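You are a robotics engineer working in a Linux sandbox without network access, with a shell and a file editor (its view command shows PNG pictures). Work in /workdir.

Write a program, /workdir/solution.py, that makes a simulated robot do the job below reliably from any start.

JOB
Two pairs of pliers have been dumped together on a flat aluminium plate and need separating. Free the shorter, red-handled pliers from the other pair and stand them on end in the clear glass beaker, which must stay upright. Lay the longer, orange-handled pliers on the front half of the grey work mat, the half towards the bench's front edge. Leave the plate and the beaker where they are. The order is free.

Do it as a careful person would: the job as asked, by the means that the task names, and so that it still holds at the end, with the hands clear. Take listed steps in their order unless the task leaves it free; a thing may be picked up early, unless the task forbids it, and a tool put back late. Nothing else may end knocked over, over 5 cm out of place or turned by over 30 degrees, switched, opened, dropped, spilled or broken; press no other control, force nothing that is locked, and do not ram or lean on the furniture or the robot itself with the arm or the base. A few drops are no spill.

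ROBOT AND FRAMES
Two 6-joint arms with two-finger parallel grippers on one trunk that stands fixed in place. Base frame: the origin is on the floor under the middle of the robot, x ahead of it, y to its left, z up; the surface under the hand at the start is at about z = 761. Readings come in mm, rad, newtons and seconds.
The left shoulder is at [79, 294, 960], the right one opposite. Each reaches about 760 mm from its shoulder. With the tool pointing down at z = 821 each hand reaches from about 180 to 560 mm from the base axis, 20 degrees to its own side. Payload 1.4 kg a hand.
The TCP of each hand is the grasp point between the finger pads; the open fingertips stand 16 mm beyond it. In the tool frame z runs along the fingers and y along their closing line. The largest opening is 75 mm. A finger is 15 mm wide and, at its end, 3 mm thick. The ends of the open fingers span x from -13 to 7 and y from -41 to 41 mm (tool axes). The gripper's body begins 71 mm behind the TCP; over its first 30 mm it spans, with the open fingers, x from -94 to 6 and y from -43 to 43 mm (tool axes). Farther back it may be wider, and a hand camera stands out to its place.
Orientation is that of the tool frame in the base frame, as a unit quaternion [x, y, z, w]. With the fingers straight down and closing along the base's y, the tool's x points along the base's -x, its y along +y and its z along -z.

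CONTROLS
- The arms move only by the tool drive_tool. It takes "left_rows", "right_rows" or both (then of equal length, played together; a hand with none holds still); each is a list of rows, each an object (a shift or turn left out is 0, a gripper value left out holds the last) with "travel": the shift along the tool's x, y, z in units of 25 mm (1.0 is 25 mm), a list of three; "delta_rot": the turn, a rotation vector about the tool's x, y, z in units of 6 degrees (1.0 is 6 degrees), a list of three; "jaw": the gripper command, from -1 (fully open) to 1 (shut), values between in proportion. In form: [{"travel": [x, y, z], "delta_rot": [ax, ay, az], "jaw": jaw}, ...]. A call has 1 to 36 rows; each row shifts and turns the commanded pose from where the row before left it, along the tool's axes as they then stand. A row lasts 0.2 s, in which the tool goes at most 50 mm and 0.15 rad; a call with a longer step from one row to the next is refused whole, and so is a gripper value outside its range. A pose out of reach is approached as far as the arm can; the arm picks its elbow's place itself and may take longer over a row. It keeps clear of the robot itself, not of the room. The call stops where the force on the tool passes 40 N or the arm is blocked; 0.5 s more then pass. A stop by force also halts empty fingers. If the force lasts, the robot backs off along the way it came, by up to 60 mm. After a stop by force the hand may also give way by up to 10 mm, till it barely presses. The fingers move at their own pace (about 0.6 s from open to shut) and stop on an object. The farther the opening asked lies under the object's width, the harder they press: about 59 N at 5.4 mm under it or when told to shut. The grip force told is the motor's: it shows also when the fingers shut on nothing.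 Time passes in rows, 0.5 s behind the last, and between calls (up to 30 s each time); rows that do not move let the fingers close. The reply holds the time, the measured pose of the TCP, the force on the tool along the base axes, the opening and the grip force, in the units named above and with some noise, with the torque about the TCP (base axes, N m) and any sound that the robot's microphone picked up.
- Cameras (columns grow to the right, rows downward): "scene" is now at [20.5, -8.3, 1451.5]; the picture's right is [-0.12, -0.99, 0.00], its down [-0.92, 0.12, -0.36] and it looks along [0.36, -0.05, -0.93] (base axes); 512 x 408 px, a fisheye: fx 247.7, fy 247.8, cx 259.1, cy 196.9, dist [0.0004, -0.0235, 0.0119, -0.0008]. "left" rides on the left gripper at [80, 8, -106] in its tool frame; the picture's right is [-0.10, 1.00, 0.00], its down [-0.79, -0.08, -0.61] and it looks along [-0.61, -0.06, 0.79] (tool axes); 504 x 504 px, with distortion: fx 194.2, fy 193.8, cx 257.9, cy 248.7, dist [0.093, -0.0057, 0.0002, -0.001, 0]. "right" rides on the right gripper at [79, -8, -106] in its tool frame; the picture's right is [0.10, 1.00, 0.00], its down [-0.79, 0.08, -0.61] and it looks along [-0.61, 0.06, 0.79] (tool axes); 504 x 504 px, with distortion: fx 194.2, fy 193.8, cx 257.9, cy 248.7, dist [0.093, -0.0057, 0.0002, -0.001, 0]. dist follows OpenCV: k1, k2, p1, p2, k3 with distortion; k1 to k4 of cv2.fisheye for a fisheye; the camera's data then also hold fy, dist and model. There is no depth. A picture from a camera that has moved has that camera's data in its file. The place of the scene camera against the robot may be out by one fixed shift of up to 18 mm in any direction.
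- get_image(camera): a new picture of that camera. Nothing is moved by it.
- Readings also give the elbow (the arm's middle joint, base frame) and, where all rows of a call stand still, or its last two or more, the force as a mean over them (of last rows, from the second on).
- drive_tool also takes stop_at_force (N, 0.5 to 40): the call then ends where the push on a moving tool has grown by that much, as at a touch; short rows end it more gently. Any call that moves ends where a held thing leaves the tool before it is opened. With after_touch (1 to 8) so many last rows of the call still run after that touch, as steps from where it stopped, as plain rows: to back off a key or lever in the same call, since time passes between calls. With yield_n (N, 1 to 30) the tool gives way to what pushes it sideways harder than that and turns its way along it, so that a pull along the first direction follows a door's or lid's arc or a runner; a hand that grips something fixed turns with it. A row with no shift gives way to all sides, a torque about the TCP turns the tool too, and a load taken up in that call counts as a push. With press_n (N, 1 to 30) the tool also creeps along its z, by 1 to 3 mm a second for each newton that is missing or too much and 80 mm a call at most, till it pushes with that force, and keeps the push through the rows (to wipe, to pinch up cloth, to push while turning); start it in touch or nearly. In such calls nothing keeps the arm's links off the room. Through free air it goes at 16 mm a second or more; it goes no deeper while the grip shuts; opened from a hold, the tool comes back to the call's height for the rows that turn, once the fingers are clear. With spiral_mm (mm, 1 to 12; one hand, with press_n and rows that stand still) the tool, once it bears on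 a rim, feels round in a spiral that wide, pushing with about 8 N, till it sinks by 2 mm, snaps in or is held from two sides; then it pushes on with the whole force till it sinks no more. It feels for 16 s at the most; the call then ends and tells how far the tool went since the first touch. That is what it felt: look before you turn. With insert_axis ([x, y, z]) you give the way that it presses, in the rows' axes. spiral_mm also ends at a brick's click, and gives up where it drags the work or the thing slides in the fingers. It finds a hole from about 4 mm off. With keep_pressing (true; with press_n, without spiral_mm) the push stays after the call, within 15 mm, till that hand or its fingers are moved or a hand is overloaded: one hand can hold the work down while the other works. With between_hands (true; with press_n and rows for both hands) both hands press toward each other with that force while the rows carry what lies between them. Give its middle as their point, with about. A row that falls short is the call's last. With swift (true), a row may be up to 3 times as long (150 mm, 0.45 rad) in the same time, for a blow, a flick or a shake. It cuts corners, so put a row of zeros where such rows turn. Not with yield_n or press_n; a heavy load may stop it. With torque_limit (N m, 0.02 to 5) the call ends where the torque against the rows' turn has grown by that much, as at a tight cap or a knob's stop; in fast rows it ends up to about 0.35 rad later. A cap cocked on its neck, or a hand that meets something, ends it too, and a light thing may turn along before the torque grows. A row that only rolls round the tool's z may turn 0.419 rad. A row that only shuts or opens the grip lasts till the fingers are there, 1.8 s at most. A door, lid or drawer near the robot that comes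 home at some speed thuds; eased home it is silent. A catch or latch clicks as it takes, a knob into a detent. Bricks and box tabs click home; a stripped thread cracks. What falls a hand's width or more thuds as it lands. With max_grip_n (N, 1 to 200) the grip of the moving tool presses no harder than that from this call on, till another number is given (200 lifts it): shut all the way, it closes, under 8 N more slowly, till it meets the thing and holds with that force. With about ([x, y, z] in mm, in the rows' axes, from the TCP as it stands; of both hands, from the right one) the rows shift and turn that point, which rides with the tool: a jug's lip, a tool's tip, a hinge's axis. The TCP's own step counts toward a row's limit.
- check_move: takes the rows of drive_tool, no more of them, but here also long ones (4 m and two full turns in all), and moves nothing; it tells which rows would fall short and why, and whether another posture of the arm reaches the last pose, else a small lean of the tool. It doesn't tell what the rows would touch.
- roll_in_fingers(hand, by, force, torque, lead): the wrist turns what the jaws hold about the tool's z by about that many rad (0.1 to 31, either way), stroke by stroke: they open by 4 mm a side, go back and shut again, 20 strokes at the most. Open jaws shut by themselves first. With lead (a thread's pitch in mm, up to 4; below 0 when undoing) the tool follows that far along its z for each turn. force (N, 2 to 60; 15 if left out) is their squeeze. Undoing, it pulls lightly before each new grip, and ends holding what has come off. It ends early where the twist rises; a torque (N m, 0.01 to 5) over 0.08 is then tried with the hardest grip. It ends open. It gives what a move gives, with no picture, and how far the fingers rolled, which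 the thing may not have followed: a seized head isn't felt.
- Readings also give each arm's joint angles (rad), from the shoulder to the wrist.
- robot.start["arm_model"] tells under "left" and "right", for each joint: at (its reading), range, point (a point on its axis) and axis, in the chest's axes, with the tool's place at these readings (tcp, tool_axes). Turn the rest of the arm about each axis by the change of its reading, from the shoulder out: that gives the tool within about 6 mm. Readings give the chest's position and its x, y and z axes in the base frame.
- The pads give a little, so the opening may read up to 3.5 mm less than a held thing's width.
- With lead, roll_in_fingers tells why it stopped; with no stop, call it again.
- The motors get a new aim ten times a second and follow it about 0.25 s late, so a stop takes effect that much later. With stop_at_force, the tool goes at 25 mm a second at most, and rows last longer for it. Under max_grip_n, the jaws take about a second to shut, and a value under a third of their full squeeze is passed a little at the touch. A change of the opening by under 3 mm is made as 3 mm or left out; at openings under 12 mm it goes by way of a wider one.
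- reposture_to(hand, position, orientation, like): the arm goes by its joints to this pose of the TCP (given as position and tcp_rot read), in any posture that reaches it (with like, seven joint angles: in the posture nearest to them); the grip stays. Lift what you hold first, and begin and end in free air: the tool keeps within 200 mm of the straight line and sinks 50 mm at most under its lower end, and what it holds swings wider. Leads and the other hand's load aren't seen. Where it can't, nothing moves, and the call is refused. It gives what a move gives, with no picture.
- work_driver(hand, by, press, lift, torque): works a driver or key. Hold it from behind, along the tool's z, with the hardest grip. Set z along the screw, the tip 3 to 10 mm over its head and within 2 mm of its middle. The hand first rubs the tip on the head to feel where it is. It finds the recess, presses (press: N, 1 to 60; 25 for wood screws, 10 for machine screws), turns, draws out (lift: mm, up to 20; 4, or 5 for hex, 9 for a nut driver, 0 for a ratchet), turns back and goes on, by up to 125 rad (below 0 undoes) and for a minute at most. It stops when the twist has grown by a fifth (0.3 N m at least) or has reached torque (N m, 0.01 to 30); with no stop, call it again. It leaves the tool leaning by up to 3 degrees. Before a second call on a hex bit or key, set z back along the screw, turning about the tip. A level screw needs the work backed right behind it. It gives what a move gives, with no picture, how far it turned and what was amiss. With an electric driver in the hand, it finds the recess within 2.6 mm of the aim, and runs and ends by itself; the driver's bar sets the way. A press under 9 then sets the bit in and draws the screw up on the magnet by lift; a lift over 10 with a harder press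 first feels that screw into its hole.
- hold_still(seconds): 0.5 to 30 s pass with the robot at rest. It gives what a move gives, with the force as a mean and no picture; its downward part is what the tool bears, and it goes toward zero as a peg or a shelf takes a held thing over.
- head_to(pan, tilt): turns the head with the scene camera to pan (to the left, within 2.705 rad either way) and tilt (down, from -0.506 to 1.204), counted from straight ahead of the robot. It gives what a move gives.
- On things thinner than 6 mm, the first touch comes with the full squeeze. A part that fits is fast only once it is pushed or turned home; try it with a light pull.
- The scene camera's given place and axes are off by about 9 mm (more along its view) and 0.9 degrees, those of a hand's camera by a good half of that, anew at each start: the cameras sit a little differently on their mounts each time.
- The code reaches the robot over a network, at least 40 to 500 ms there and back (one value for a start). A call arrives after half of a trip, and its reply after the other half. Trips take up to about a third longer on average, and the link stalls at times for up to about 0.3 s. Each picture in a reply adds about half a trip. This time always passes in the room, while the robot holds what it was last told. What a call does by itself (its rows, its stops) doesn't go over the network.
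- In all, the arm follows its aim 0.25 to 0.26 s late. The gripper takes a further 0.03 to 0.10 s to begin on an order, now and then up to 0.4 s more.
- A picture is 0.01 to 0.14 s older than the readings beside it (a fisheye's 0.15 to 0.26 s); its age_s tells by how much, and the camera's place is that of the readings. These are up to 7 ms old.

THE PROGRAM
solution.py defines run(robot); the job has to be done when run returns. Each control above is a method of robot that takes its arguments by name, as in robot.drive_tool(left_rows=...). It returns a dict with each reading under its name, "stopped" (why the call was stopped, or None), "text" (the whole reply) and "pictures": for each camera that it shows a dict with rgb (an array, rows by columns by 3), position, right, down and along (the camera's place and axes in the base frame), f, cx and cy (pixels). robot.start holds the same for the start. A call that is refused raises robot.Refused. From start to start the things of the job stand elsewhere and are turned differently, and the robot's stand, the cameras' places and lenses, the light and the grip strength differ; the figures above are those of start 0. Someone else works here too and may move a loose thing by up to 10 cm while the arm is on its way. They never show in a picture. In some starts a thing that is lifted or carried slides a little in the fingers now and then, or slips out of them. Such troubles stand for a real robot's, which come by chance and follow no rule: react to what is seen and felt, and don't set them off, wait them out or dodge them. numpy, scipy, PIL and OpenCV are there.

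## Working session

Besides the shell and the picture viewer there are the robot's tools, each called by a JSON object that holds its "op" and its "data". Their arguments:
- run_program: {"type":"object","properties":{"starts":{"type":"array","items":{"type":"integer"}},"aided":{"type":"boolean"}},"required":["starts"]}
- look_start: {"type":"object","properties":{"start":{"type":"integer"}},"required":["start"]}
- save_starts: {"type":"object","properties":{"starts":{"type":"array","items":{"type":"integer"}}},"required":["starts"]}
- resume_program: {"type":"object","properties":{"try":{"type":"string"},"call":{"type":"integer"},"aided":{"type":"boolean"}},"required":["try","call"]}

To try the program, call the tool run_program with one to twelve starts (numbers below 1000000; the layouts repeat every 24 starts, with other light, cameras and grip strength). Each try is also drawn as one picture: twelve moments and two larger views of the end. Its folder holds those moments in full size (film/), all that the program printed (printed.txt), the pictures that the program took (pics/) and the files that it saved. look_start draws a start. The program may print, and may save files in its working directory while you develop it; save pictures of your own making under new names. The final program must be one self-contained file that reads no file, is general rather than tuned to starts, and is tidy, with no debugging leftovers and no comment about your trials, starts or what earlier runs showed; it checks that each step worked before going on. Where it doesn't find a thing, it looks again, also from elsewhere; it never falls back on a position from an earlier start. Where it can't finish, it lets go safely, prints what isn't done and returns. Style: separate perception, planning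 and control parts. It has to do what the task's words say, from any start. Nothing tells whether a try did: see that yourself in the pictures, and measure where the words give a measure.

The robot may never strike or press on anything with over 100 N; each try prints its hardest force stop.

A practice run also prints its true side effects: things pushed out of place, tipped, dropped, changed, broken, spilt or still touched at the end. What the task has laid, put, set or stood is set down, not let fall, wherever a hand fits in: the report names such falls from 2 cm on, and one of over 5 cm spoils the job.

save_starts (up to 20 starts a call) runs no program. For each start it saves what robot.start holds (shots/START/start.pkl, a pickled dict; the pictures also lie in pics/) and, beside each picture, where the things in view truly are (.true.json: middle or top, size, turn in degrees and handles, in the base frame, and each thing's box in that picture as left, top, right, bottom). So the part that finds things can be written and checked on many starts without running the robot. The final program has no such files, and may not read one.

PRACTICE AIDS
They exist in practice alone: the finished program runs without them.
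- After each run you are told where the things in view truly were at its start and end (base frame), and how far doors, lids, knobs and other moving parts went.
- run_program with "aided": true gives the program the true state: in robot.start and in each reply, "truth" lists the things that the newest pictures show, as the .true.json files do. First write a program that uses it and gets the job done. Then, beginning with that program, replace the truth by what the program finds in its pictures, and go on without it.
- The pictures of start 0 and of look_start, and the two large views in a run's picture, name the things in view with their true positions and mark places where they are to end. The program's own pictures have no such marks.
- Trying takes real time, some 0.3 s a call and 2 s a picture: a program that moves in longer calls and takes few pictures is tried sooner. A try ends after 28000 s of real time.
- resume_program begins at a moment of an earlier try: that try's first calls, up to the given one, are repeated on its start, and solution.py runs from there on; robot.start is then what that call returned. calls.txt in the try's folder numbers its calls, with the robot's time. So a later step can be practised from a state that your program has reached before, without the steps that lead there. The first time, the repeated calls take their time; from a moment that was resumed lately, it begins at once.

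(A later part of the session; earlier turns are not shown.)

```bash
cd /workdir; cat src/p3_control.py
```

```text
# ============================================================================
# Control
# ============================================================================

class Setback(Exception):
    """A step did not work out; the job goes on from a new look at the bench."""


class Slip(Setback):
    """The load has left the fingers, which says nothing against the way that was chosen."""


class Hand:
    """One arm with its gripper and camera.

    `reading` is the tool's pose as the motors tell it, `aim` the pose that the
    arm was last told, and `pose` where the fingers are in the world.
    """

    # How far the aim may lie beyond a goal; this bounds the push on whatever is in the way.
    LEAD = (np.array([-14, -14, -13]), np.array([14, 14, 35]))
    LEAD_ANGLE = 4 * DEG

    def __init__(self, robot, side):
        self.robot, self.side = robot, side
        self.arm = Arm(robot.start, side)
        self.note(robot.start)
        self.aim, self.aim_in_doubt = self.reading, False
        self.mount = inverse(self.reading) @ View(robot.start["pictures"][side]).pose
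        self.offset = self.usual_offset = np.zeros(3)
        self.twist = np.eye(4)
        self.adrift = True  # from a long move till the next tie to the world
        self.finger_shifts = []
        self.load, self.load_seen = None, False
        self.trail = []

    def note(self, reply):
        turn = Rotation.from_quat(reply[f"{self.side}_tcp_rot"]).as_matrix()
        self.reading = frame(reply[f"{self.side}_position"], turn)
        self.opening = reply[f"{self.side}_gripper_width"]
        self.joints = reply[f"{self.side}_joint angles"]
        self.support = reply[f"{self.side}_wrist_force"][2]

    @property
    def pose(self):
        return shifted(self.reading, self.offset) @ self.twist

    @property
    def lowest(self):
        """The height of the load's lowest point."""
        return carry(self.pose, self.load.footprint)[:, 2].min()

    def tie(self, view, seen, known):
        """Tie the hand and its picture to the world by a thing whose pose is known, if it is seen."""
        if seen is None:
            return False
        correction = known @ inverse(seen.pose)
        pose = correction @ self.pose
        view.pose = correction @ view.pose
        self.offset = pose[:3, 3] - self.reading[:3, 3]
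        self.twist = frame(turn=turn_between(self.reading, pose))
        self.adrift = False
        return True

    def look(self):
        """A picture in the world's axes, with the gripper left out."""
        view = View(self.robot.get_image(camera=self.side)["pictures"][self.side])
        self.reading = view.pose @ inverse(self.mount)
        if self.load is None and self.opening > FULL_OPENING - 2 and len(self.finger_shifts) < 5:
            match = find_fingers(view, self.reading, self.opening)
            if match:
                self.finger_shifts.append(carry(inverse(self.reading), match.pose[:3, 3]))
        shift = np.median(self.finger_shifts, axis=0) if self.finger_shifts else np.zeros(3)
        view.pose = self.pose @ frame(-shift) @ self.mount
        hide_gripper(view, self.pose, self.opening)
        return view

    def drive(self, rows):
        reply = self.robot.drive_tool(**{f"{self.side}_rows": rows})
        self.note(reply)
        fell_short = "out of reach" in reply["text"]
        if reply["stopped"] or fell_short:
            self.aim = self.reading
            self.aim_in_doubt |= fell_short
        self.check_load()
        if reply["stopped"] or fell_short:
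            raise Setback(f"the {self.side} arm was stopped: {reply['stopped'] or 'out of reach'}")

    def follow(self, aims):
        """Take the tool through poses as the arm reads them, one a row."""
        aims = self.arm.within_limits(aims)
        for first in range(0, len(aims), 36):
            rows = []
            for aim in aims[first:first + 36]:
                rows.append({"travel": (carry(inverse(self.aim), aim[:3, 3]) / 25).tolist(),
                             "delta_rot": (turn_between(self.aim, aim) / (6 * DEG)).tolist()})
                self.aim = aim
            self.drive(rows)

    def renew_aim(self):
        """Tell the arm its aim outright after it has fallen short; this needs free air."""
        if self.aim_in_doubt:
            self.aim_in_doubt = False
            self.note(self.robot.reposture_to(
                hand=self.side, position=self.aim[:3, 3].tolist(), like=list(self.joints),
                orientation=Rotation.from_matrix(self.aim[:3, :3]).as_quat().tolist()))

    def check_load(self):
        if self.load is not None and self.opening < 6:
            name, self.load = self.load.shape.cue, None
            raise Slip(f"the {name} pliers have slipped out of the fingers")

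    def sweep(self, path):
        """Go along a dense path, starting and ending gently."""
        lengths = [max(distance / 30, angle / 0.1) for distance, angle in map(gap, path, path[1:])]
        along = np.r_[0, np.cumsum(lengths)]
        shares = np.linspace(0, 1, int(along[-1] * 1.3) + 3)[1:]
        shares = (shares + shares ** 2 * (3 - 2 * shares)) / 2
        aims, last = [], self.aim
        for index in np.minimum(np.searchsorted(along, shares * along[-1]), len(path) - 1):
            aims += list(line_between(last, path[index], 45, 0.14))
            last = path[index]
        self.twist, self.adrift, self.trail = np.eye(4), True, []
        self.follow(aims)

    def move(self, goal, tolerance=1.5, step=12.0):
        """Go straight to a pose in the world and make up for the soft joints; tells what is left."""
        wanted = shifted(goal @ inverse(self.twist), -self.offset)
        self.trail.append(self.pose)
        for _ in range(5):
            distance, angle = gap(self.reading, wanted)
            if max(distance, angle / (0.7 * DEG)) < tolerance:
                break
            lead = np.clip(self.aim[:3, 3] - self.reading[:3, 3], *self.LEAD)
            turn = turn_between(self.reading, self.aim)
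            turn = unit(turn) * min(np.linalg.norm(turn), self.LEAD_ANGLE)
            self.follow(line_between(self.aim, shifted(wanted @ frame(turn=turn), lead), step, 0.06))
        return gap(self.reading, wanted)[0]

    def retrace(self):
        """Go back the way that the hand has come since its last long move."""
        for pose in self.trail[::-1]:
            self.move(pose, 8)
        self.trail = []

    def touch_down(self, reach):
        """Sink in small steps till the load or the fingers are borne from below; tells if they are."""
        self.trail.append(self.pose)
        start = self.reading[2, 3]
        free_lag = min(start - self.aim[2, 3] + 18, 6)  # joint friction holds the arm up at first
        for _ in range(int(reach / 4) + 15):
            before = self.reading[2, 3]
            if start - before >= reach:
                break
            self.follow([shifted(self.aim, -4 * UP)])
            lag = self.reading[2, 3] - self.aim[2, 3]
            if before - self.reading[2, 3] > 2.5:
                free_lag = lag
            if lag > free_lag + 9 or self.support > 20:
                self.follow([shifted(self.aim, 6 * UP)])
                return True
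        return False

    def open(self, opening=FULL_OPENING):
        self.load = None
        if abs(self.opening - opening) > 2:
            self.drive([{"jaw": max(-1.0, 1 - 2 * opening / FULL_OPENING)}, {}])

    def shut(self):
        self.drive([{"jaw": 1.0}, {}, {}])


class Job:
    """The job's steps; each checks its outcome and raises a Setback if that is amiss."""

    HEAD_POSES = ((0.0, 1.05), (-0.3, 1.15), (0.3, 0.95))
    ATTEMPTS = 25  # for each pair

    def __init__(self, robot):
        self.robot = robot
        self.hands = [Hand(robot, "left"), Hand(robot, "right")]
        self.scene = self.planner = self.last_rim = None
        self.source = None            # the hand's pose when it last took up a pair
        self.attempt = None           # the step that is under way
        self.misses = []              # the steps that have failed
        self.squeezes = 0             # tries since the last pick to shut a pair that lies open
        self.orange_set_down = True   # false from its lift till it is laid down

    @property
    def holder(self):
        return next((hand for hand in self.hands if hand.load), None)

    # -- Looking ---------------------------------------------------------------

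    def survey(self):
        """Take the arms out of the way and look at the bench, from elsewhere if need be."""
        for hand in self.hands:
            hand.retrace()
            self.park(hand)
            hand.renew_aim()
            hand.offset = hand.usual_offset
        held = [hand.load.shape for hand in self.hands if hand.load]
        for pan, tilt in self.HEAD_POSES:
            self.robot.head_to(pan=pan, tilt=tilt)
            view = View(self.robot.get_image(camera="scene")["pictures"]["scene"])
            scene = read_scene(view, self.scene and self.scene.mat, self.last_rim)
            if scene is None:
                continue
            self.scene, self.planner = scene, Planner(scene, self.hands, self.misses)
            self.last_rim = self.last_rim if scene.rim is None else scene.rim
            found = [*scene.lying, *held] + [RED] * scene.red_stands
            if scene.rim is not None and RED in found and ORANGE in found:
                return
        if self.scene is None:
            raise Setback("the mat is not to be seen")

    def look(self, hand):
        """A picture of the hand's camera; it also tells anew how a load sits in the fingers."""
        view = hand.look()
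        if hand.load is not None:
            held = find_held(view, hand.pose, hand.load)
            hand.load_seen = held is not None
            if hand.load_seen:
                hand.load = held.at(inverse(hand.pose) @ held.pose)
            hide_pliers(view, hand.load.at(hand.pose @ hand.load.pose))
        return view

    def watch(self, hand, planned):
        """The same for a load whose way has been planned, which holds only while it sits much as then."""
        view = self.look(hand)
        distance, angle = gap(inverse(hand.load.pose), inverse(planned.pose))
        if distance > 15 or angle > 12 * DEG:
            raise Setback("the pliers have shifted in the fingers")
        return view

    def tie_to_plate(self, hand, view):
        """Only a plate that is close by fills enough of the picture to go by it alone."""
        plate = self.scene.plate
        close = plate is not None and gap(hand.pose, plate)[0] < 210
        return close and hand.tie(view, find_plate(view, plate, hand.adrift), plate)

    def tie_to_ground(self, hand, view):
        spot = level_frame(*hand.pose[:2, 3], MAT_Z)
        return hand.tie(view, find_ground(view, self.scene, spot, hand.adrift), spot)

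    def tie_to_rim(self, hand, view, reach):
        return hand.tie(view, find_rim(view, self.scene.rim, reach), self.scene.rim)

    def sight(self, hand, pair, first):
        """A lying pair as the hand's camera sees it, for the first time or once more."""
        view = self.look(hand)
        if not self.tie_to_plate(hand, view):
            self.tie_to_ground(hand, view)
        height = resting_height(pair, self.scene)
        if height is None:
            seen = find_near(view, pair, 40 if first else 15, 10 if first else 5)
        else:
            seen = find_near(view, pair.at(flattened(pair.pose, height)), 40 if first else 15, 1)
        if seen is None or (not first and gap(seen.pose, pair.pose)[0] > 15):
            raise Setback(f"the {pair.shape.cue} pliers are not where they were")
        self.scene.lying[pair.shape] = seen
        if first and piled(self.scene):
            hide_pliers(view, seen)
            under = self.scene.lying[ORANGE]
            self.scene.lying[ORANGE] = find_near(view, under, 8, 1) or under
        return seen

    # -- Moving ----------------------------------------------------------------

    def travel(self, hand, goal):
        path = self.planner.route(hand, goal)
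        if path is None:
            raise Setback(f"the {hand.side} arm has no free way")
        hand.sweep(path)

    def park(self, hand):
        goal = shifted(park_pose(hand.side), hand.offset)
        if gap(hand.pose, goal)[0] < 50:
            return
        if self.planner is None:
            hand.sweep(line_between(hand.reading, goal, 5, 0.02))
        else:
            self.travel(hand, goal)

    # -- Steps -----------------------------------------------------------------

    def hover(self, pair, choose):
        """Bring a hand over a pair and settle on a grip, by choose(hands, pair), from what it sees."""
        hands, arrived = self.hands, False
        for _ in range(3):
            grip = choose(hands, pair)
            if grip is None:
                raise Setback(f"no hand has a useful grip on the {pair.shape.cue} pliers")
            self.attempt = grip.attempt
            hand, above = grip.hand, shifted(pair.pose @ grip.pose, HOVER * UP)
            distance, angle = gap(hand.pose, above)
            if arrived and distance < 60 and angle < 35 * DEG:
                return pair, grip
            hand.open()
            self.travel(hand, above)
            pair = self.sight(hand, pair, first=True)
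            for other in self.hands:
                if other is hand or not other.finger_shifts:
                    other.offset = other.usual_offset = hand.offset
            hands, arrived = [hand], True
        return pair, grip

    def enclose(self, pair, grip):
        """Shut the fingers on a lying pair; returns the pair in the tool's axes."""
        hand = grip.hand
        by_touch = not over_pile(self.scene, pair.pose @ grip.pose)
        hand.open(grip.opening)
        for height, tolerance in ((42, 2.5), (19, 1.5), (8 if by_touch else 4, 1.5)):
            hand.move(shifted(pair.pose @ grip.pose, height * UP), tolerance)
            pair = self.sight(hand, pair, first=False)
        goal = pair.pose @ grip.pose
        hand.move(shifted(goal, 4 * by_touch * UP))
        if by_touch:
            hand.touch_down(10)
        if hand.pose[2, 3] - goal[2, 3] > (7 if by_touch else 5):
            raise Setback(f"the fingers do not get round the {pair.shape.cue} pliers")
        load = centred(pair.at(inverse(hand.pose) @ pair.pose))
        hand.shut()
        return load

    def close_up(self, pair):
        """Squeeze a pair that lies open, so that the fingers fit round more of it."""
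        self.squeezes += 1
        pair, grip = self.hover(pair, self.planner.squeeze)
        self.enclose(pair, grip)
        grip.hand.open(grip.opening)

    def pick(self, pair):
        """Take up a lying pair with a grip that suits what follows."""
        self.squeezes = 0
        under = self.scene.lying[ORANGE] if piled(self.scene) else None
        pair, grip = self.hover(pair, self.planner.choose)
        hand, load = grip.hand, self.enclose(pair, grip)
        self.source, width = hand.pose, held_width(load)
        for _ in range(6 if under else 0):  # a finger that has caught the lower pair too rides off it
            if hand.opening > width + 4:
                hand.follow([shifted(hand.aim, 3 * UP)])
        if not width - 7 < hand.opening < width + 6:
            hand.move(self.source, 3)
            hand.open(grip.opening)
            raise Setback(f"the fingers did not shut on the {pair.shape.cue} pliers alone")
        hand.load, hand.trail = load, []
        self.orange_set_down &= pair.shape is not ORANGE
        hand.follow(line_between(hand.aim, shifted(hand.aim, 42 * UP), 6, 1))
        hand.follow(line_between(hand.aim, shifted(hand.aim, (HOVER - 20) * UP), 15, 1))
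        view = self.look(hand)
        along = under and find_held(view, hand.pose, under.at(inverse(self.source) @ under.pose))
        if along and along.pose[2, 3] > under.pose[2, 3] + 50:
            self.put_back(hand)
            raise Setback("the orange pliers came along")
        self.tie_to_ground(hand, view)

    def put_back(self, hand):
        """Set the load down where it was taken from."""
        above = shifted(self.source, HOVER * UP)
        if gap(hand.pose, above)[0] > 60:
            self.travel(hand, above)
            self.tie_to_ground(hand, self.look(hand))
        hand.move(shifted(self.source, 15 * UP), 3)
        hand.touch_down(30)
        hand.open()
        hand.move(above, 10)
        hand.trail = []

    def stand(self, hand):
        """Stand the red pliers head down in the beaker."""
        load = hand.load
        _, mouth = self.planner.stand(hand, load)
        self.attempt = Attempt("stand", hand.side, mouth)

        def look():
            view = self.watch(hand, load)
            if not hand.load_seen:
                raise Setback("the pliers are not to be seen in the fingers")
            return view

        def find_beaker_from(viewpoint, tolerance, reach):
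            """Tells by how far the hand was off."""
            offset = hand.offset
            for side in (0, 1, -1):
                hand.move(viewpoint(mouth, hand.load, side), tolerance)
                if self.tie_to_rim(hand, look(), reach):
                    return np.linalg.norm(hand.offset - offset)
            raise Setback("the beaker is not where it was")

        def bring_tip_to(height, tolerance):
            if hand.move(at_beaker(mouth, hand.load, height * UP), tolerance) > 10:
                raise Setback("the pliers do not go into the beaker")

        self.travel(hand, shifted(first_look(mouth, load), 25 * UP - 15 * mouth[:3, 0]))
        find_beaker_from(first_look, 6, 40)
        if not any(find_beaker_from(last_look, 4, 18) < 13 for _ in range(3)):
            raise Setback("the beaker's place is in doubt")
        bring_tip_to(20, 3)
        bring_tip_to(-18, 3)
        self.tie_to_rim(hand, look(), 9)
        bring_tip_to(-45, 2.5)
        look()
        bring_tip_to(-72, 2.5)
        if not hand.touch_down(32):
            raise Setback("the pliers do not reach the beaker's bottom")
        look()
        if hand.lowest > RIM_Z - BEAKER_DEPTH + 20:
            raise Setback("the pliers are held up above the beaker's bottom")
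        hand.open()
        self.scene.red_stands = True
        self.planner = Planner(self.scene, self.hands, self.misses)
        hand.trail = []
        hand.move(hand.pose @ frame((0, 0, -65)), 12)
        hand.move(shifted(hand.pose, 50 * UP), 12)
        hand.trail = []

    def lay(self, hand, spots):
        """Lay the held pliers flat on the best of these resting places."""
        load = hand.load
        _, spot = self.planner.lay(hand, load, spots)
        self.attempt = Attempt("lay", hand.side, spot)

        def look():
            self.tie_to_ground(hand, self.watch(hand, load))

        self.travel(hand, shifted(staged(spot @ inverse(load.pose)), 25 * UP))
        look()
        hand.move(staged(spot @ inverse(hand.load.pose)), 4)
        look()
        hand.move(shifted(spot, SKIM * UP) @ inverse(hand.load.pose), 2.5)
        look()
        hand.move(shifted(spot, 14 * UP) @ inverse(hand.load.pose), 2)
        if not hand.touch_down(36):
            raise Setback("the pliers do not reach the surface")
        self.tie_to_ground(hand, self.look(hand))
        if hand.lowest > spot[2, 3] + 15:
            raise Setback("the pliers are held up above the surface")
        tool = hand.pose
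        self.orange_set_down |= hand.load.shape is ORANGE
        hand.open(hand.opening + 12)
        hand.move(shifted(tool, SKIM * UP), 5)
        hand.move(staged(tool), 10)
        hand.trail = []

    def put_aside(self, hand):
        """Lay the load on the bench, or else back where it was."""
        if self.planner.put_aside(hand, hand.load) > 0:
            self.lay(hand, self.planner.bench_spots(hand.load.shape))
        else:
            self.put_back(hand)

    # -- The whole job ---------------------------------------------------------

    def undone(self):
        """The pairs that are not yet where they belong."""
        scene, holder = self.scene, self.holder
        done = [RED] if scene and scene.red_stands else []
        if scene and ORANGE in scene.lying and on_front_half(scene.lying[ORANGE], scene.mat):
            done.append(ORANGE)
        return [pliers for pliers in (RED, ORANGE)
                if pliers not in done or (holder and holder.load.shape is pliers)]

    def advance(self, pliers):
        """Bring a pair to its place, or at least to where it can be gripped better."""
        if pliers is RED and self.scene.rim is None:
            raise Setback("the beaker is not to be seen")
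        if self.holder is None:
            pair = self.scene.lying.get(pliers)
            if pair is None:
                raise Setback(f"the {pliers.cue} pliers are not to be seen")
            hemmed_in = piled(self.scene) or astride(pair, self.scene)
            if pair.splay > WIDE_SPLAY and self.squeezes < 2 and not hemmed_in:
                return self.close_up(pair)
            self.pick(pair)
        elif pliers is RED and not self.holder.load_seen:
            return self.put_aside(self.holder)
        hand = self.holder
        if self.planner.finish(hand, hand.load) < 0.05:
            self.put_aside(hand)
        elif pliers is RED:
            self.stand(hand)
        else:
            self.lay(hand, self.planner.mat_spots)

    def next_pair(self, attempts):
        """The pair to work on: the one in hand, else one that is worth a try and not lain on.

        Orange pliers that have fallen onto their place are taken up and laid down properly.
        """
        if self.holder:
            return self.holder.load.shape
        wanted = self.undone() + ([] if self.orange_set_down else [ORANGE])
        return next((pliers for pliers in wanted
                     if attempts[pliers] < self.ATTEMPTS and (pliers is RED or not piled(self.scene))), None)

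    def work(self):
        """Look, do the next step, and look again, till nothing is left that is worth a try."""
        attempts = {RED: 0, ORANGE: 0}
        for _ in range(3 * self.ATTEMPTS):
            self.attempt = None
            with self.guarded():
                self.survey()
                pliers = self.next_pair(attempts)
                if pliers is None:
                    return
                attempts[pliers] += 1
                if attempts[pliers] <= self.ATTEMPTS:
                    self.advance(pliers)
                else:
                    self.put_back(self.holder)

    def let_go(self):
        """Set down straight below whatever could not even be put back."""
        hand = self.holder
        with self.guarded():
            if hand and hand.touch_down(hand.lowest - BENCH_Z + 30):
                hand.open()
                hand.retrace()

    @contextmanager
    def guarded(self):
        """Note a setback, so that the same step is not tried in the same way again."""
        try:
            yield
        except (Setback, self.robot.Refused) as setback:
            print(f"Setback: {setback}.")
            if self.attempt and not isinstance(setback, Slip):
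                self.misses.append(self.attempt)


def run(robot):
    job = Job(robot)
    job.work()
    job.let_go()
    wanted = {RED: "the red pliers do not stand in the beaker",
              ORANGE: "the orange pliers do not lie on the mat's front half"}
    for pliers in job.undone():
        print(f"Not done: {wanted[pliers]}.")
```

```bash
cd /workdir; cat src/p0_base.py src/p1a_perception.py
```

```text
"""Separate two pairs of pliers: red on end into the beaker, orange onto the mat.

The file has four parts: geometry, perception, planning and control.
Lengths are in mm, angles in rad, poses are 4 x 4 matrices. The "world" is
the base frame as the scene camera sees it; each hand is tied to that world
anew with every picture that it takes.
"""
import itertools
from contextlib import contextmanager
from dataclasses import dataclass, replace
from functools import cached_property

import cv2
import numpy as np
from scipy import ndimage
from scipy.interpolate import CubicSpline
from scipy.spatial import cKDTree
from scipy.spatial.transform import Rotation

# ============================================================================
# Geometry
# ============================================================================

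DEG = np.pi / 180
UP = np.array([0.0, 0.0, 1.0])

BENCH_Z = 761.0
MAT_Z = BENCH_Z + 1.0
PLATE_Z = BENCH_Z + 8.0
MAT_SIZE = (368.5, 594.0)
PLATE_SIZE = (130.0, 240.0)
RIM_RADIUS = 34.0
RIM_Z = BENCH_Z + 93.5
BEAKER_DEPTH = 89.5

FULL_OPENING = 75.0
FINGER_THICKNESS = 3.0
FINGER_END = np.array([[7.0, 0.0, 16.0], [-12.0, 0.0, 16.0]])


def frame(position=(0, 0, 0), turn=(0, 0, 0)):
    """A pose from a position and a rotation vector or matrix."""
    turn = np.asarray(turn, float)
    pose = np.eye(4)
    pose[:3, :3] = turn if turn.ndim == 2 else Rotation.from_rotvec(turn).as_matrix()
    pose[:3, 3] = position
    return pose


def level_frame(x, y, z, yaw=0.0):
    return frame((x, y, z), (0, 0, yaw))


def flattened(pose, z):
    return level_frame(pose[0, 3], pose[1, 3], z, yaw_of(pose))


def shifted(pose, shift):
    """The pose moved along the world's axes."""
    return frame(shift) @ pose


def inverse(pose):
    return np.linalg.inv(pose)


def carry(pose, points):
    """Points given in a pose's own axes, in the axes that the pose is given in."""
    return np.asarray(points, float) @ pose[:3, :3].T + pose[:3, 3]


def unit(vectors):
    vectors = np.asarray(vectors, float)
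    return vectors / (np.linalg.norm(vectors, axis=-1, keepdims=True) + 1e-12)


def yaw_of(pose):
    return np.arctan2(pose[1, 0], pose[0, 0])


def turn_between(start, end):
    """The rotation vector from one pose to another, in the first one's axes."""
    return Rotation.from_matrix(start[:3, :3].T @ end[:3, :3]).as_rotvec()


def gap(first, second):
    """Distance and angle between two poses."""
    return (np.linalg.norm(first[:3, 3] - second[:3, 3]),
            np.linalg.norm(turn_between(first, second)))


def line_between(start, end, step, turn_step):
    """Evenly spaced poses after start, up to and including end."""
    distance, angle = gap(start, end)
    count = max(1, int(np.ceil(max(distance / step, angle / turn_step))))
    share = np.arange(1, count + 1)[:, None] / count
    poses = np.tile(np.eye(4), (count, 1, 1))
    turns = Rotation.from_rotvec(share * turn_between(start, end)).as_matrix()
    poses[:, :3, :3] = start[:3, :3] @ turns
    poses[:, :3, 3] = start[:3, 3] + share * (end[:3, 3] - start[:3, 3])
    return poses


# ============================================================================
# Perception
# ============================================================================

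class View:
    """A picture with its camera's model and the colour cues drawn from it."""

    WOOD = (0.17, 0.45)  # log(red / green) and log(green / blue) of the bench

    def __init__(self, picture):
        self.rgb = np.asarray(picture["rgb"])
        axes = np.column_stack([picture["right"], picture["down"], picture["along"]])
        self.pose = frame(picture["position"], Rotation.from_matrix(axes).as_matrix())
        self.focal = np.array([picture["f"], picture.get("fy", picture["f"])])
        self.middle = np.array([picture["cx"], picture["cy"]])
        self.dist = np.zeros(5)
        given = picture.get("dist", ())
        self.dist[:len(given)] = given
        self.fisheye = picture.get("model") == "fisheye"
        self.open = np.ones(self.rgb.shape[:2], np.float32)

    @property
    def eye(self):
        return self.pose[:3, 3]

    def project(self, points):
        """Pixels of world points; what the lens cannot see lands outside the picture."""
        x, y, z = np.moveaxis((points - self.eye) @ self.pose[:3, :3], -1, 0)
        k = self.dist
        radius = np.hypot(x, y) + 1e-9
        if self.fisheye:
            angle = np.minimum(np.arctan2(radius, z), 1.5)
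            s = angle ** 2
            gain = angle * (1 + s * (k[0] + s * (k[1] + s * (k[2] + s * k[3])))) / radius
            u, v = x * gain, y * gain
        else:
            depth = np.maximum(z, radius / 2.2)
            a, b = x / depth, y / depth
            s = a * a + b * b
            gain = 1 + s * (k[0] + s * (k[1] + s * k[4]))
            u = a * gain + 2 * k[2] * a * b + k[3] * (s + 2 * a * a)
            v = b * gain + k[2] * (s + 2 * b * b) + 2 * k[3] * a * b
        return np.stack([u, v], -1) * self.focal + self.middle

    def silhouette(self, points, margin):
        """The pixels covered by the hull of these world points."""
        mask = np.zeros(self.open.shape, np.uint8)
        hull = cv2.convexHull(np.round(self.project(points)).astype(np.int32))
        cv2.fillConvexPoly(mask, hull, 1)
        cv2.polylines(mask, [hull], True, 1, 2 * margin + 1)
        return mask > 0

    def hide(self, points, margin):
        self.open[self.silhouette(points, margin)] = 0

    @staticmethod
    def sample(image, pixels):
        return ndimage.map_coordinates(image, [pixels[..., 1], pixels[..., 0]], order=1)

    @cached_property
    def _logs(self):
        return np.log(cv2.GaussianBlur(self.rgb.astype(np.float32), (0, 0), 0.6) + 8)

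    @cached_property
    def chroma(self):
        """Log colour ratios, freed of the camera's cast by way of the wooden bench."""
        a = self._logs[..., 0] - self._logs[..., 1]
        b = self._logs[..., 1] - self._logs[..., 2]
        wood = (b > 0.22) & (b < 0.8) & (a > -0.15) & (a < 0.4) & (self.light > np.log(90))
        if wood.sum() < 2000:
            return a, b
        return a - np.median(a[wood]) + self.WOOD[0], b - np.median(b[wood]) + self.WOOD[1]

    @cached_property
    def light(self):
        return self._logs.mean(-1)

    # Each cue is near 1 on its thing and near 0 or below elsewhere.

    @cached_property
    def red(self):
        a, b = self.chroma
        return (a - b - 0.05) / 0.7

    @cached_property
    def orange(self):
        a, b = self.chroma
        return (np.minimum(a, b + 0.1) - 0.2) / 0.35

    @cached_property
    def grey(self):
        a, b = self.chroma
        return np.minimum((0.5 - b - 0.5 * a) / 0.4, 1.3) - 2 * np.maximum(a - 0.35, 0)

    @cached_property
    def dark(self):
        return 1 - np.exp(self.light) / 130

    @cached_property
    def line(self):
        """Thin lines that are darker than what lies on both sides of them."""
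        size = 5 if self.fisheye else 9
        kernel = cv2.getStructuringElement(cv2.MORPH_ELLIPSE, (size, size))
        depth = cv2.morphologyEx(self.light, cv2.MORPH_BLACKHAT, kernel)
        return np.tanh(depth / (0.15 if self.fisheye else 0.4))

    def edges(self, shape, pixels, across, radius):
        """How far along `across` the shape's edge lies from each pixel, and if there is one."""
        steps = np.arange(-radius - 2, radius + 2.01, 0.25)
        probes = pixels[:, None] + steps[:, None] * across[:, None]
        profile = self.sample(getattr(self, shape.cue), probes)
        if shape.cue == "line":
            strength = ndimage.gaussian_filter1d(profile, 4, axis=1)
        else:
            strength = -12 * ndimage.gaussian_filter1d(profile, 3, axis=1, order=1)
            strength *= np.roll(profile, 8, axis=1) > shape.inside
        blocked = ndimage.minimum_filter1d(self.sample(self.open, probes), 13, axis=1) < 0.99
        strength[blocked] = 0
        favour = (np.abs(steps) <= radius) * (1 - 0.4 * (steps / radius) ** 2)
        best = np.clip((np.minimum(strength, 2) * favour).argmax(1), 1, len(steps) - 2)
        before, peak, after = (strength[np.arange(len(best)), best + i] for i in (-1, 0, 1))
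        fine = (after - before) / np.maximum(4 * peak - 2 * before - 2 * after, 1e-6)
        return steps[best] + 0.25 * np.clip(fine, -1, 1), peak > 0.2, ~blocked[:, len(steps) // 2]


class Outline:
    """A rigid shape, given by points on its edge, their outward normals and their tangents."""

    bleed = 0.01

    def __init__(self, cue, points, normals, tangents=None, inside=0.4):
        self.cue, self.inside = cue, inside
        self.points, self.normals = np.asarray(points, float), np.asarray(normals, float)
        self.tangents = np.cross(self.normals, UP) if tangents is None else unit(tangents)

    def outline(self, eye):
        return self.points, self.normals, self.tangents

    def splayed(self, points, splay):
        return points

    @classmethod
    def joined(cls, parts):
        """One shape from several, each given with its pose."""
        points = np.vstack([carry(pose, part.points) for part, pose in parts])
        normals = np.vstack([part.normals @ pose[:3, :3].T for part, pose in parts])
        return cls(parts[0][0].cue, points, normals)

    @classmethod
    def rectangle(cls, size, spacing):
        corners = np.array([[-1, -1, 0], [1, -1, 0], [1, 1, 0], [-1, 1, 0]]) * [*size, 0] / 2
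        points, normals = [], []
        for start, end in zip(corners, np.roll(corners, -1, axis=0)):
            for share in np.linspace(0.04, 0.96, int(np.linalg.norm(end - start) / spacing)):
                points.append(start + share * (end - start))
                normals.append(np.cross(unit(end - start), UP))
        return cls("grey", points, normals)

    @classmethod
    def ring(cls, radius):
        angles = np.linspace(0, 2 * np.pi, 72, endpoint=False)
        normals = np.column_stack([np.cos(angles), np.sin(angles), 0 * angles])
        return cls("line", radius * normals, normals)

    @classmethod
    def fingertips(cls, opening):
        """The fingers' ends as the hand's camera sees them, in the tool's axes."""
        strokes = [((4, 0, 16), (-6, 0, 16), (0, -1, 0), 4),
                   ((-11, 0, 13), (-27, 0, -2), (0, -1, 0), 6),
                   ((7, 3.6, 12), (6, 7.5, -12), (0, 1, 0), 10),
                   ((7, 1.3, 16), (7, 1.9, 16), (1, 0, 1), 3)]
        points, normals, tangents = [], [], []
        for side in (np.array([1, 1, 1]), np.array([1, -1, 1])):
            for start, end, normal, count in strokes:
                points += list((np.linspace(start, end, count) + (0, opening / 2, 0)) * side)
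                normals += [unit(normal) * side] * count
                tangents += [np.subtract(end, start) * side] * count
        return cls("dark", points, normals, tangents, inside=-0.3)


class Pliers:
    """A kind of pliers, known by its two coloured handles.

    Its x runs toward the head, its z stands square on its flat side, and its origin
    lies midway between the handles. Each handle may be splayed outward about the pivot.
    """

    inside = 0.25
    bleed = 0.5  # about how many pixels the handles' colour may spread into a dark surround
    HALF_THICKNESS = 7.0

    def __init__(self, cue, end, collar, pivot, spread, radius, head):
        self.cue, self.end, self.collar, self.pivot, self.head = cue, end, collar, pivot, head
        self.tip = head[-1][0]
        stations = np.linspace(end, collar, len(spread))
        self.spread = CubicSpline(stations, spread)
        self.radius = CubicSpline(stations, radius)

    def width(self, x, splay=0.0):
        """Across both handles or, well beyond them, across the head."""
        if x > self.collar + 15:
            half = np.interp(x, *np.transpose(self.head))
        else:
            x = np.clip(x, self.end, self.collar)
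            half = self.spread(x) + self.radius(x)
        return 2 * float(half + abs(self.pivot - x) * np.tan(splay))

    def splayed(self, points, splay):
        x, y, z = (points - (self.pivot, 0, 0)).T
        angle = -splay * np.sign(y) * (x < 0)
        cos, sin = np.cos(angle), np.sin(angle)
        return np.column_stack([self.pivot + x * cos - y * sin, x * sin + y * cos, z])

    def outline(self, eye):
        x = np.linspace(self.end + 7, self.collar - 4, 20)
        points, normals = [], []
        for side in (1, -1):
            middles = np.column_stack([x, side * self.spread(x), 0 * x])
            along = np.column_stack([1 + 0 * x, side * self.spread(x, 1), 0 * x])
            across = unit(np.cross(along, middles - eye))
            axes = np.column_stack([self.radius(x), self.radius(x), self.HALF_THICKNESS + 0 * x])
            bulge = axes * unit(axes * across)
            points += [middles + bulge, middles - bulge]
            normals += [across, -across]

            cap = np.array([self.end + 5, side * self.spread(self.end), 0])
            sideways = unit(np.cross(cap - eye, (1, 0, 0)))
            back = unit(np.cross(cap - eye, sideways))
            fan = unit([back + k * sideways for k in (-0.6, -0.2, 0.2, 0.6)])
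            axes = np.array([5, self.radius(self.end), self.HALF_THICKNESS])
            points.append(cap + axes * unit(axes * fan))
            normals.append(fan)

            points.append([(self.collar, side * self.spread(self.collar) + y, 5) for y in (-2, 0, 2)])
            normals.append([(1, 0, 0)] * 3)
        points, normals = np.vstack(points), np.vstack(normals)
        return points, normals, unit(np.cross(normals, points - eye))

    @cached_property
    def parts(self):
        """The head and the two handles, each by points on its hull."""
        handle = np.array([(x, self.spread(x) + side * self.radius(x), 0)
                           for x in np.linspace(self.end, self.collar, 6) for side in (-1, 1)])
        head = self.footprint[self.footprint[:, 0] >= self.collar]
        return [np.vstack([part + self.HALF_THICKNESS * UP, part - self.HALF_THICKNESS * UP])
                for part in (head, handle, handle * (1, -1, 1))]

    @cached_property
    def rods(self):
        """Points along the middle of the shut pair's handles and jaws."""
        x = np.arange(self.end + 5, self.tip, 4.0)
        y = np.where(x < self.collar, self.spread(x),
                     np.interp(x, *np.transpose(self.head)) - self.HALF_THICKNESS)
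        return np.vstack([np.column_stack([x, side * y, 0 * x]) for side in (1, -1)])

    @cached_property
    def footprint(self):
        """Points along the shut pair's outer edges and middle."""
        handles = [(x, self.width(x) / 2) for x in np.linspace(self.end, self.collar, 8)]
        return np.array([(x, side * half, 0) for x, half in handles + self.head for side in (-1, 0, 1)])


RED = Pliers("red", end=-50.6, collar=51.2, pivot=81.5, spread=(20.3, 20.8, 20.3, 17.7, 13.2),
             radius=(6.1, 6.4, 6.4, 6.8, 8.5), head=[(75, 14), (100, 12), (122, 7)])
ORANGE = Pliers("orange", end=-80.3, collar=87.6, pivot=117.0, spread=(21.7, 22.5, 22.1, 19.0, 13.7),
                radius=(6.2, 6.4, 6.2, 7.0, 9.0), head=[(112, 20), (137, 25), (162, 24)])
PLATE = Outline.rectangle(PLATE_SIZE, 6)
MAT = Outline.rectangle(MAT_SIZE, 10)
RIM = Outline.ring(RIM_RADIUS)


@dataclass
class Placed:
    """A shape at a pose, and how well a picture bears that out."""

    shape: object
    pose: np.ndarray
    splay: float = 0.0
    hits: int = 0       # outline points that lie on an edge
    visible: int = 0    # outline points that the picture could show

    def sound(self, share, hits):
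        return self.hits >= max(hits, share * self.visible)

    def at(self, pose):
        return replace(self, pose=pose)

    def points(self, own_points):
        return carry(self.pose, self.shape.splayed(own_points, self.splay))

    @property
    def footprint(self):
        return self.points(self.shape.footprint)


def best_of(matches):
    return max(matches, key=lambda match: match.hits)


def leeway(xy, z, tilt, yaw, splay=0.01):
    """How far a fit may stray: mm in and out of the shape's plane, then degrees."""
    return np.array([xy, xy, z, tilt * DEG, tilt * DEG, yaw * DEG, splay * DEG])


def search(view, guess, reach, turns, cell=2.0):
    """Slide and turn a shape in its own plane; the best place for each turn, best first."""
    shape = guess.shape
    points, normals, _ = shape.outline(1e4 * UP)
    points = shape.splayed(points, guess.splay)
    if shape.cue == "line":
        taps, weights = [points, points - 7 * normals, points + 7 * normals], [1, -0.5, -0.5]
    else:
        taps, weights = [points - 4 * normals, points + 4 * normals], [1, -1]
    weights = np.repeat(weights, len(points)).astype(np.float32)
    taps = np.vstack(taps)

    border = int(np.linalg.norm(taps[:, :2], axis=1).max() / cell) + 2
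    half = (np.broadcast_to(reach, 2) / cell).astype(int)
    x, y = np.meshgrid(*(np.arange(-h - border, h + border + 1) * cell for h in half), indexing="ij")
    pixels = view.project(carry(guess.pose, np.stack([x, y, 0 * x], -1)))
    neutral = 0.0 if shape.cue == "line" else 0.5
    plane = view.sample((np.clip(getattr(view, shape.cue), 0, 1) - neutral) * view.open, pixels)

    found = []
    for turn in turns:
        score = np.zeros(2 * half + 1, np.float32)
        cells = np.round(carry(level_frame(0, 0, 0, turn), taps)[:, :2] / cell).astype(int) + border
        for (i, j), weight in zip(cells, weights):
            score += weight * plane[i:i + score.shape[0], j:j + score.shape[1]]
        best = (np.unravel_index(score.argmax(), score.shape) - half) * cell
        found.append((score.max(), guess.at(guess.pose @ level_frame(*best, 0, turn))))
    return [place for _, place in sorted(found, key=lambda entry: -entry[0])]


def fit(view, guess, stray, radii, start=None):
    """Adjust a shape's pose and splay till its outline lies on the picture's edges.

    `stray` is a leeway round the guess; each radius (pixels) is one round of looking for edges.
    """
    shape = guess.shape
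    state = np.zeros(8)  # shift, turn, splay and bleed
    if start is not None:
        state[:6] = np.r_[carry(inverse(guess.pose), start[:3, 3]), turn_between(guess.pose, start)]
    stiffness = np.diag(1 / np.r_[stray, shape.bleed] ** 2)
    nudges = np.diag([0.05] * 3 + [0.0005] * 5)

    def pose_at(values):
        return guess.pose @ frame(values[:3], values[3:6])

    def pixels_of(points, values):
        return view.project(carry(pose_at(values), shape.splayed(points, guess.splay + values[6])))

    for radius in radii:
        points, normals, tangents = shape.outline(carry(inverse(pose_at(state)), view.eye))
        pixels = pixels_of(points, state)
        across = unit(pixels_of(points + tangents, state) - pixels)[:, ::-1] * (1, -1)
        across *= np.sign((across * (pixels_of(points + normals, state) - pixels)).sum(1))[:, None]
        shift, found, visible = view.edges(shape, pixels, across, radius)
        goals, across, points = (pixels + shift[:, None] * across)[found], across[found], points[found]

        def misses(values):
            return ((pixels_of(points, values) - goals) * across).sum(1) + values[7]

        for _ in range(4):
            miss = misses(state)
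            slope = np.column_stack([(misses(state + n) - miss) / n.sum() for n in nudges])
            weighted = slope.T / (1 + (miss / max(0.5, radius / 4)) ** 2)
            state = state - np.linalg.solve(weighted @ slope + stiffness,
                                            weighted @ miss + stiffness @ state)
    hits = int((np.abs(misses(state)) < 1.2).sum())
    return Placed(shape, pose_at(state), guess.splay + state[6], hits, int(visible.sum()))


def locate(view, guess, reach, turns, stray, radii, cell=2.0, tries=3):
    """Search for a shape round a guess, and refine the best places found."""
    places = search(view, guess, reach, np.asarray(turns) * DEG, cell)
    return best_of([fit(view, place, stray, radii) for place in places[:tries]])
```

```bash
cd /workdir; cat src/p1b_survey.py src/p1c_hand.py
```

```text
# -- The scene camera's picture -----------------------------------------------

@dataclass
class Scene:
    """What the scene camera shows; the plate and the beaker's rim are None if it does not."""

    mat: np.ndarray
    plate: np.ndarray
    rim: np.ndarray
    lying: dict
    red_stands: bool
    clutter: np.ndarray


def head_down(azimuth):
    """The red pliers on end, with their tip at the origin and their underside toward azimuth."""
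    return (level_frame(0, 0, 0, azimuth) @ frame(turn=(0, np.pi / 2, 0))
            @ frame((-RED.tip, 0, 0), (np.pi, 0, 0)))


def beaker_points(rim, loaded):
    """Points on the beaker's wall and, if it is loaded, round the pliers that stick out."""
    heights = np.arange(BENCH_Z - RIM_Z, 95 if loaded else 1, 8.5)
    return carry(rim, np.vstack([RIM.points[::3] * (1 + max(z, 0) / 80) + z * UP for z in heights]))


def ground_under(pair, plate):
    """The height of the plate or the bench under each point of a pair's footprint."""
    if plate is None:
        return np.full(len(pair.footprint), BENCH_Z)
    on_plate = np.abs(carry(inverse(plate), pair.footprint)[:, :2]) < np.array(PLATE_SIZE) / 2
    return np.where(on_plate.all(1), PLATE_Z, BENCH_Z)


def over(under, upper):
    """Which points of one pair's footprint lie over another pair."""
    return cKDTree(under.footprint).query(upper.footprint)[0] < 18


def find_lying(view, pliers, plate, other=None):
    """Look all over the bench for a pair that lies flat, maybe on top of the other one."""
    stray = leeway(5, 2, 3, 5, 2)
    matches = []
    for splay in np.array([0, 4, 8, 13]) * DEG:
        guess = Placed(pliers, level_frame(420, 30, PLATE_Z + 8), splay)
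        matches.append(locate(view, guess, (280, 500), range(0, 360, 6), stray, (3, 2, 1.5), 3, 5))
        if matches[-1].sound(0.8, 50):
            break
    match = best_of(matches)
    if not match.sound(0.6, 50):
        return None
    support = ground_under(match, plate)
    if other is not None:
        support[over(other, match)] = other.pose[2, 3] + 4
    z = support.mean() + 8
    sight = match.pose[:3, 3] - view.eye
    pose = flattened(shifted(match.pose, sight * (z - match.pose[2, 3]) / sight[2]), z)
    return fit(view, match.at(pose), stray, (2, 1.5))


def wholeness(view, rim):
    """How clearly a ring shows in its weakest third; cable loops and busy things score low."""
    on, inside, outside = (view.sample(view.line, view.project(carry(rim, RIM.points * scale)))
                           for scale in (1, 0.75, 1.25))
    beside = (inside + outside) / 2
    shown = np.clip((on - beside) / 0.3, 0, 1)
    return ndimage.uniform_filter1d(shown, len(shown) // 3, mode="wrap").min() - 2 * np.median(beside)


def find_beaker(view, last_rim):
    """The beaker's rim: whole and anywhere on the bench, or else partly hidden where it last was."""
    def ring_near(pose, reach):
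        return locate(view, Placed(RIM, pose), reach, [0], leeway(5, 2, 0.3, 0.01), (2, 1.5))

    rims = [ring_near(level_frame(x, y, RIM_Z), 60).pose
            for x in range(200, 561, 120) for y in range(-480, 481, 120)]
    rim = max(rims, key=lambda pose: wholeness(view, pose))
    if wholeness(view, rim) > 0.25:
        return flattened(rim, RIM_Z)
    return last_rim if last_rim is not None and ring_near(last_rim, 12).sound(0.4, 0) else None


def standing_hits(view, rim):
    """How well the picture bears out that the red pliers stand head down inside a rim."""
    x, y = np.mgrid[-140:141:2, -140:141:2]
    red = view.sample(view.red, view.project(carry(rim, np.stack([x, y, 12 + 0 * x], -1)))) > 0.2
    if red.sum() < 50 or np.hypot(np.median(x[red]), np.median(y[red])) > RIM_RADIUS + 9:
        return 0
    foot = shifted(rim, -BEAKER_DEPTH * UP)
    stray = np.array([3, 6, 6, 0.3, 0.15, 0.15, 0.06])
    hits = 0
    for lean in [np.zeros(3), *(16 * DEG * RIM.normals[::12])]:
        for spin in np.arange(0, 180, 30) * DEG:
            pose = foot @ frame(-45 * np.cross(lean, UP), lean) @ head_down(spin)
            hits = max(hits, fit(view, Placed(RED, pose, 7 * DEG), stray, (4, 2, 1.5)).hits)
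    return hits


def pale_streaks(view, region):
    """Thin, pale things that stand out of the grain on an even surface."""
    ground = ndimage.median_filter(view.light, 9)
    rise = ndimage.gaussian_filter(view.light - ground, 0.7)
    even = ndimage.minimum_filter(view.light, 9) > ground - 0.2
    inner = ndimage.binary_erosion(region, iterations=6)
    return inner & even & (rise > max(0.03, 6.5 * np.median(np.abs(rise[inner]))))


def bare_pixels(view, mat):
    """Where the scene camera sees nothing but bench or mat, lit or in shadow."""
    (a, b), light = view.chroma, view.light
    on_mat = view.silhouette(carry(mat, MAT.points), 2)
    usual_a, usual_b, usual_light = (np.median(image[on_mat]) for image in (a, b, light))
    mat_like = on_mat & (np.abs(a - usual_a) < 0.25) & (np.abs(b - usual_b) < 0.25)
    wood_like = (a > 0.02) & (a < 0.28) & (b > 0.2) & (b < 0.7)
    speckled = np.abs(light - ndimage.median_filter(light, 7)) > 0.11
    pale = on_mat & (light - ndimage.median_filter(light, 21) > 0.16) & (light > usual_light + 0.15)
    taken = ~(mat_like | wood_like) | speckled | pale | (light < usual_light - 1.1)
    taken |= ndimage.binary_dilation(pale_streaks(view, on_mat))
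    return cv2.morphologyEx(taken.astype(np.uint8), cv2.MORPH_CLOSE, np.ones((5, 5))) == 0


def clutter_points(view, bare):
    """Points that things standing on the bench may take up, judged by their silhouettes."""
    x, y = np.meshgrid(np.arange(130, 860, 6.0), np.arange(-560, 640, 6.0), indexing="ij")

    def seen(image, z):
        return view.sample(image, view.project(np.stack([x, y, z + 0 * x], -1)))

    lit = bare & (view.light > np.median(view.light[bare]) - 0.5)
    front_edge = x[np.argmax(seen(1.0 * lit, BENCH_Z).mean(1) > 0.6), 0]
    standing = x > front_edge + 20
    points = [np.column_stack([x[~standing], y[~standing], BENCH_Z + 0 * x[~standing]])]
    for level in range(30):
        z = BENCH_Z + 2 + 10 * level
        if level % 4 == 3:
            standing = ndimage.binary_dilation(standing)  # things may widen toward the top
        standing &= seen(1.0 * bare, z) < 0.6
        points.append(np.column_stack([x[standing], y[standing], z + 0 * x[standing]]))
    return np.vstack(points)


def read_scene(view, last_mat=None, last_rim=None):
    """Find the things of the job; the mat levels the picture and anchors the world."""
    match = locate(view, Placed(MAT, level_frame(650, 150, MAT_Z)), (200, 350), range(-20, 21, 2),
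                   leeway(20, 20, 1.5, 3), (4, 3, 2, 2), 3)
    if not match.sound(0.5, 70):
        return None
    mat = flattened(match.pose, MAT_Z)
    if last_mat is not None and gap(mat, last_mat)[0] < 20:
        mat = last_mat
    view.pose = mat @ inverse(match.pose) @ view.pose
    bare = bare_pixels(view, mat)

    match = locate(view, Placed(PLATE, level_frame(380, 50, PLATE_Z)), (200, 300), range(-90, 90, 4),
                   leeway(10, 1, 0.3, 5), (3, 2, 2), 3)
    plate = flattened(match.pose, PLATE_Z) if match.sound(0.6, 60) else None
    if plate is not None:
        bare |= view.silhouette(carry(plate, PLATE.points), 3)

    orange = find_lying(view, ORANGE, plate)
    red = find_lying(view, RED, plate, orange)
    rim = find_beaker(view, last_rim)
    red_stands = rim is not None and standing_hits(view, rim) > (32 if red is None else red.hits)
    if rim is not None:
        bare |= view.silhouette(beaker_points(rim, red_stands), 2)
    lying = {pair.shape: pair for pair in (orange, None if red_stands else red) if pair}
    for pair in lying.values():
        bare |= view.silhouette(pair.footprint, 4)
    return Scene(mat, plate, rim, lying, red_stands, clutter_points(view, bare))


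# -- The hands' pictures ------------------------------------------------------

def find_fingers(view, tool, opening):
    """Where the hand's camera sees its own fingers; `tool` is where they should be."""
    guess = Placed(Outline.fingertips(opening), tool)
    starts = [tool @ frame((0.8 * up, side, 0.6 * up)) for up in (-10, 0, 10) for side in (-5, 0, 5)]
    match = best_of([fit(view, guess, leeway(8, 8, 0.01, 0.01), (6, 4, 2, 2), start) for start in starts])
    return match if match.sound(0, 34) else None


def hide_gripper(view, tool, opening):
    finger = np.array([(7, 0, 16), (-8, 0, 16), (7, 3, 16), (7, 0, -58), (2, 27, -58),
                       (-94, 0, -65), (-94, 20, -65)]) + (0, opening / 2, 0)
    body = [(x, y, z) for x in (6, -94) for y in (-55, 55) for z in (-66, -100)]
    for part in (finger, finger * (1, -1, 1), body):
        view.hide(carry(tool, part), 3)


def hide_pliers(view, pair):
    for part in pair.shape.parts:
        view.hide(pair.points(part), 2)


def find_held(view, tool, load):
    """Where a pair sits in the fingers: as before, unless it has clearly slid or sagged.

    A load is a pair of pliers whose pose is given in the tool's axes.
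    """
    before = fit(view, load.at(tool @ load.pose),
                 np.array([0.5, 2, 0.5, DEG, DEG, 5 * DEG, 0.3 * DEG]), (5, 3, 2, 2))
    stray = np.array([15, 2, 4, 4 * DEG, 15 * DEG, 6 * DEG, 0.3 * DEG])
    matches = []
    for sag in np.array([0, -12, 12, -25, 25]) * DEG:
        guess = load.at(tool @ frame(turn=(0, sag, 0)) @ load.pose)
        matches.append(locate(view, guess, (40, 4), [0], stray, (8, 5, 3, 2, 2), tries=1))
        if matches[-1].sound(0.8, 25):
            break
    slid = best_of(matches)
    if slid.sound(max(0.5, before.hits / max(before.visible, 1)), max(22, before.hits + 0.15 * before.visible)):
        return slid
    return before if before.sound(0.5, 22) else None


def find_near(view, pair, reach, tilt):
    """A lying pair, up to `reach` and about `tilt` degrees from where it is expected."""
    stray = leeway(8, 1.5 + tilt / 2, tilt, 5, 1.5)
    stray[4] = min(tilt, 4) * DEG  # a pair rolls far more readily than it pitches
    match = best_of([locate(view, pair.at(pair.pose @ frame(turn=(roll * DEG, 0, 0))), reach,
                            range(-12, 13, 4), stray, (8, 5, 3, 2, 2))
                     for roll in ((0, -14, 14) if tilt > 5 else (0,))])
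    return match if match.sound(0.65, 30) else None


def find_plate(view, plate, wide):
    """Where the plate appears to be; without `wide` only edges close to the expected ones count."""
    reach, turns = (50, range(-8, 9, 4)) if wide else (0, [0])
    match = locate(view, Placed(PLATE, plate), reach, turns, leeway(20, 15, 4, 4), (14, 8, 4, 2, 2))
    return match if match.sound(0.7, 40) else None


def find_ground(view, scene, spot, wide):
    """The same for a spot on the bench, judged by the edges of mat and plate."""
    parts = [(shape, inverse(spot) @ pose) for shape, pose in ((MAT, scene.mat), (PLATE, scene.plate))
             if pose is not None]
    guess = Placed(Outline.joined(parts), spot)
    match = best_of([fit(view, guess, leeway(6, 6, 3, 3), (first, 10, 5, 3, 2))
                     for first in ((10, 18, 28) if wide else (10,))])
    return match if match.sound(0.5, 22) else None


def find_rim(view, rim, reach):
    """The beaker's rim, up to `reach` from where it is expected, sideways or in height.

    The darkest ring counts, since the beaker's wall and its shadow also show as faint lines.
    """
    def darkness(ring):
        return view.sample(view.line * view.open, view.project(ring.points(RIM.points))).sum()

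    guess, matches = Placed(RIM, rim), []
    for rise in np.linspace(-reach, reach, 1 + 2 * int(reach / 9)) * 0.8:
        start = search(view, guess.at(shifted(rim, rise * UP)), reach, [0], 1.5)[0]
        matches.append(fit(view, guess, leeway(reach / 2, reach / 3, 2.5, 0.01), (7, 4, 3, 2, 2), start.pose))
    match = max(matches, key=darkness)
    return match if match.sound(0.65, 25) or match.sound(0.85, 18) else None
```

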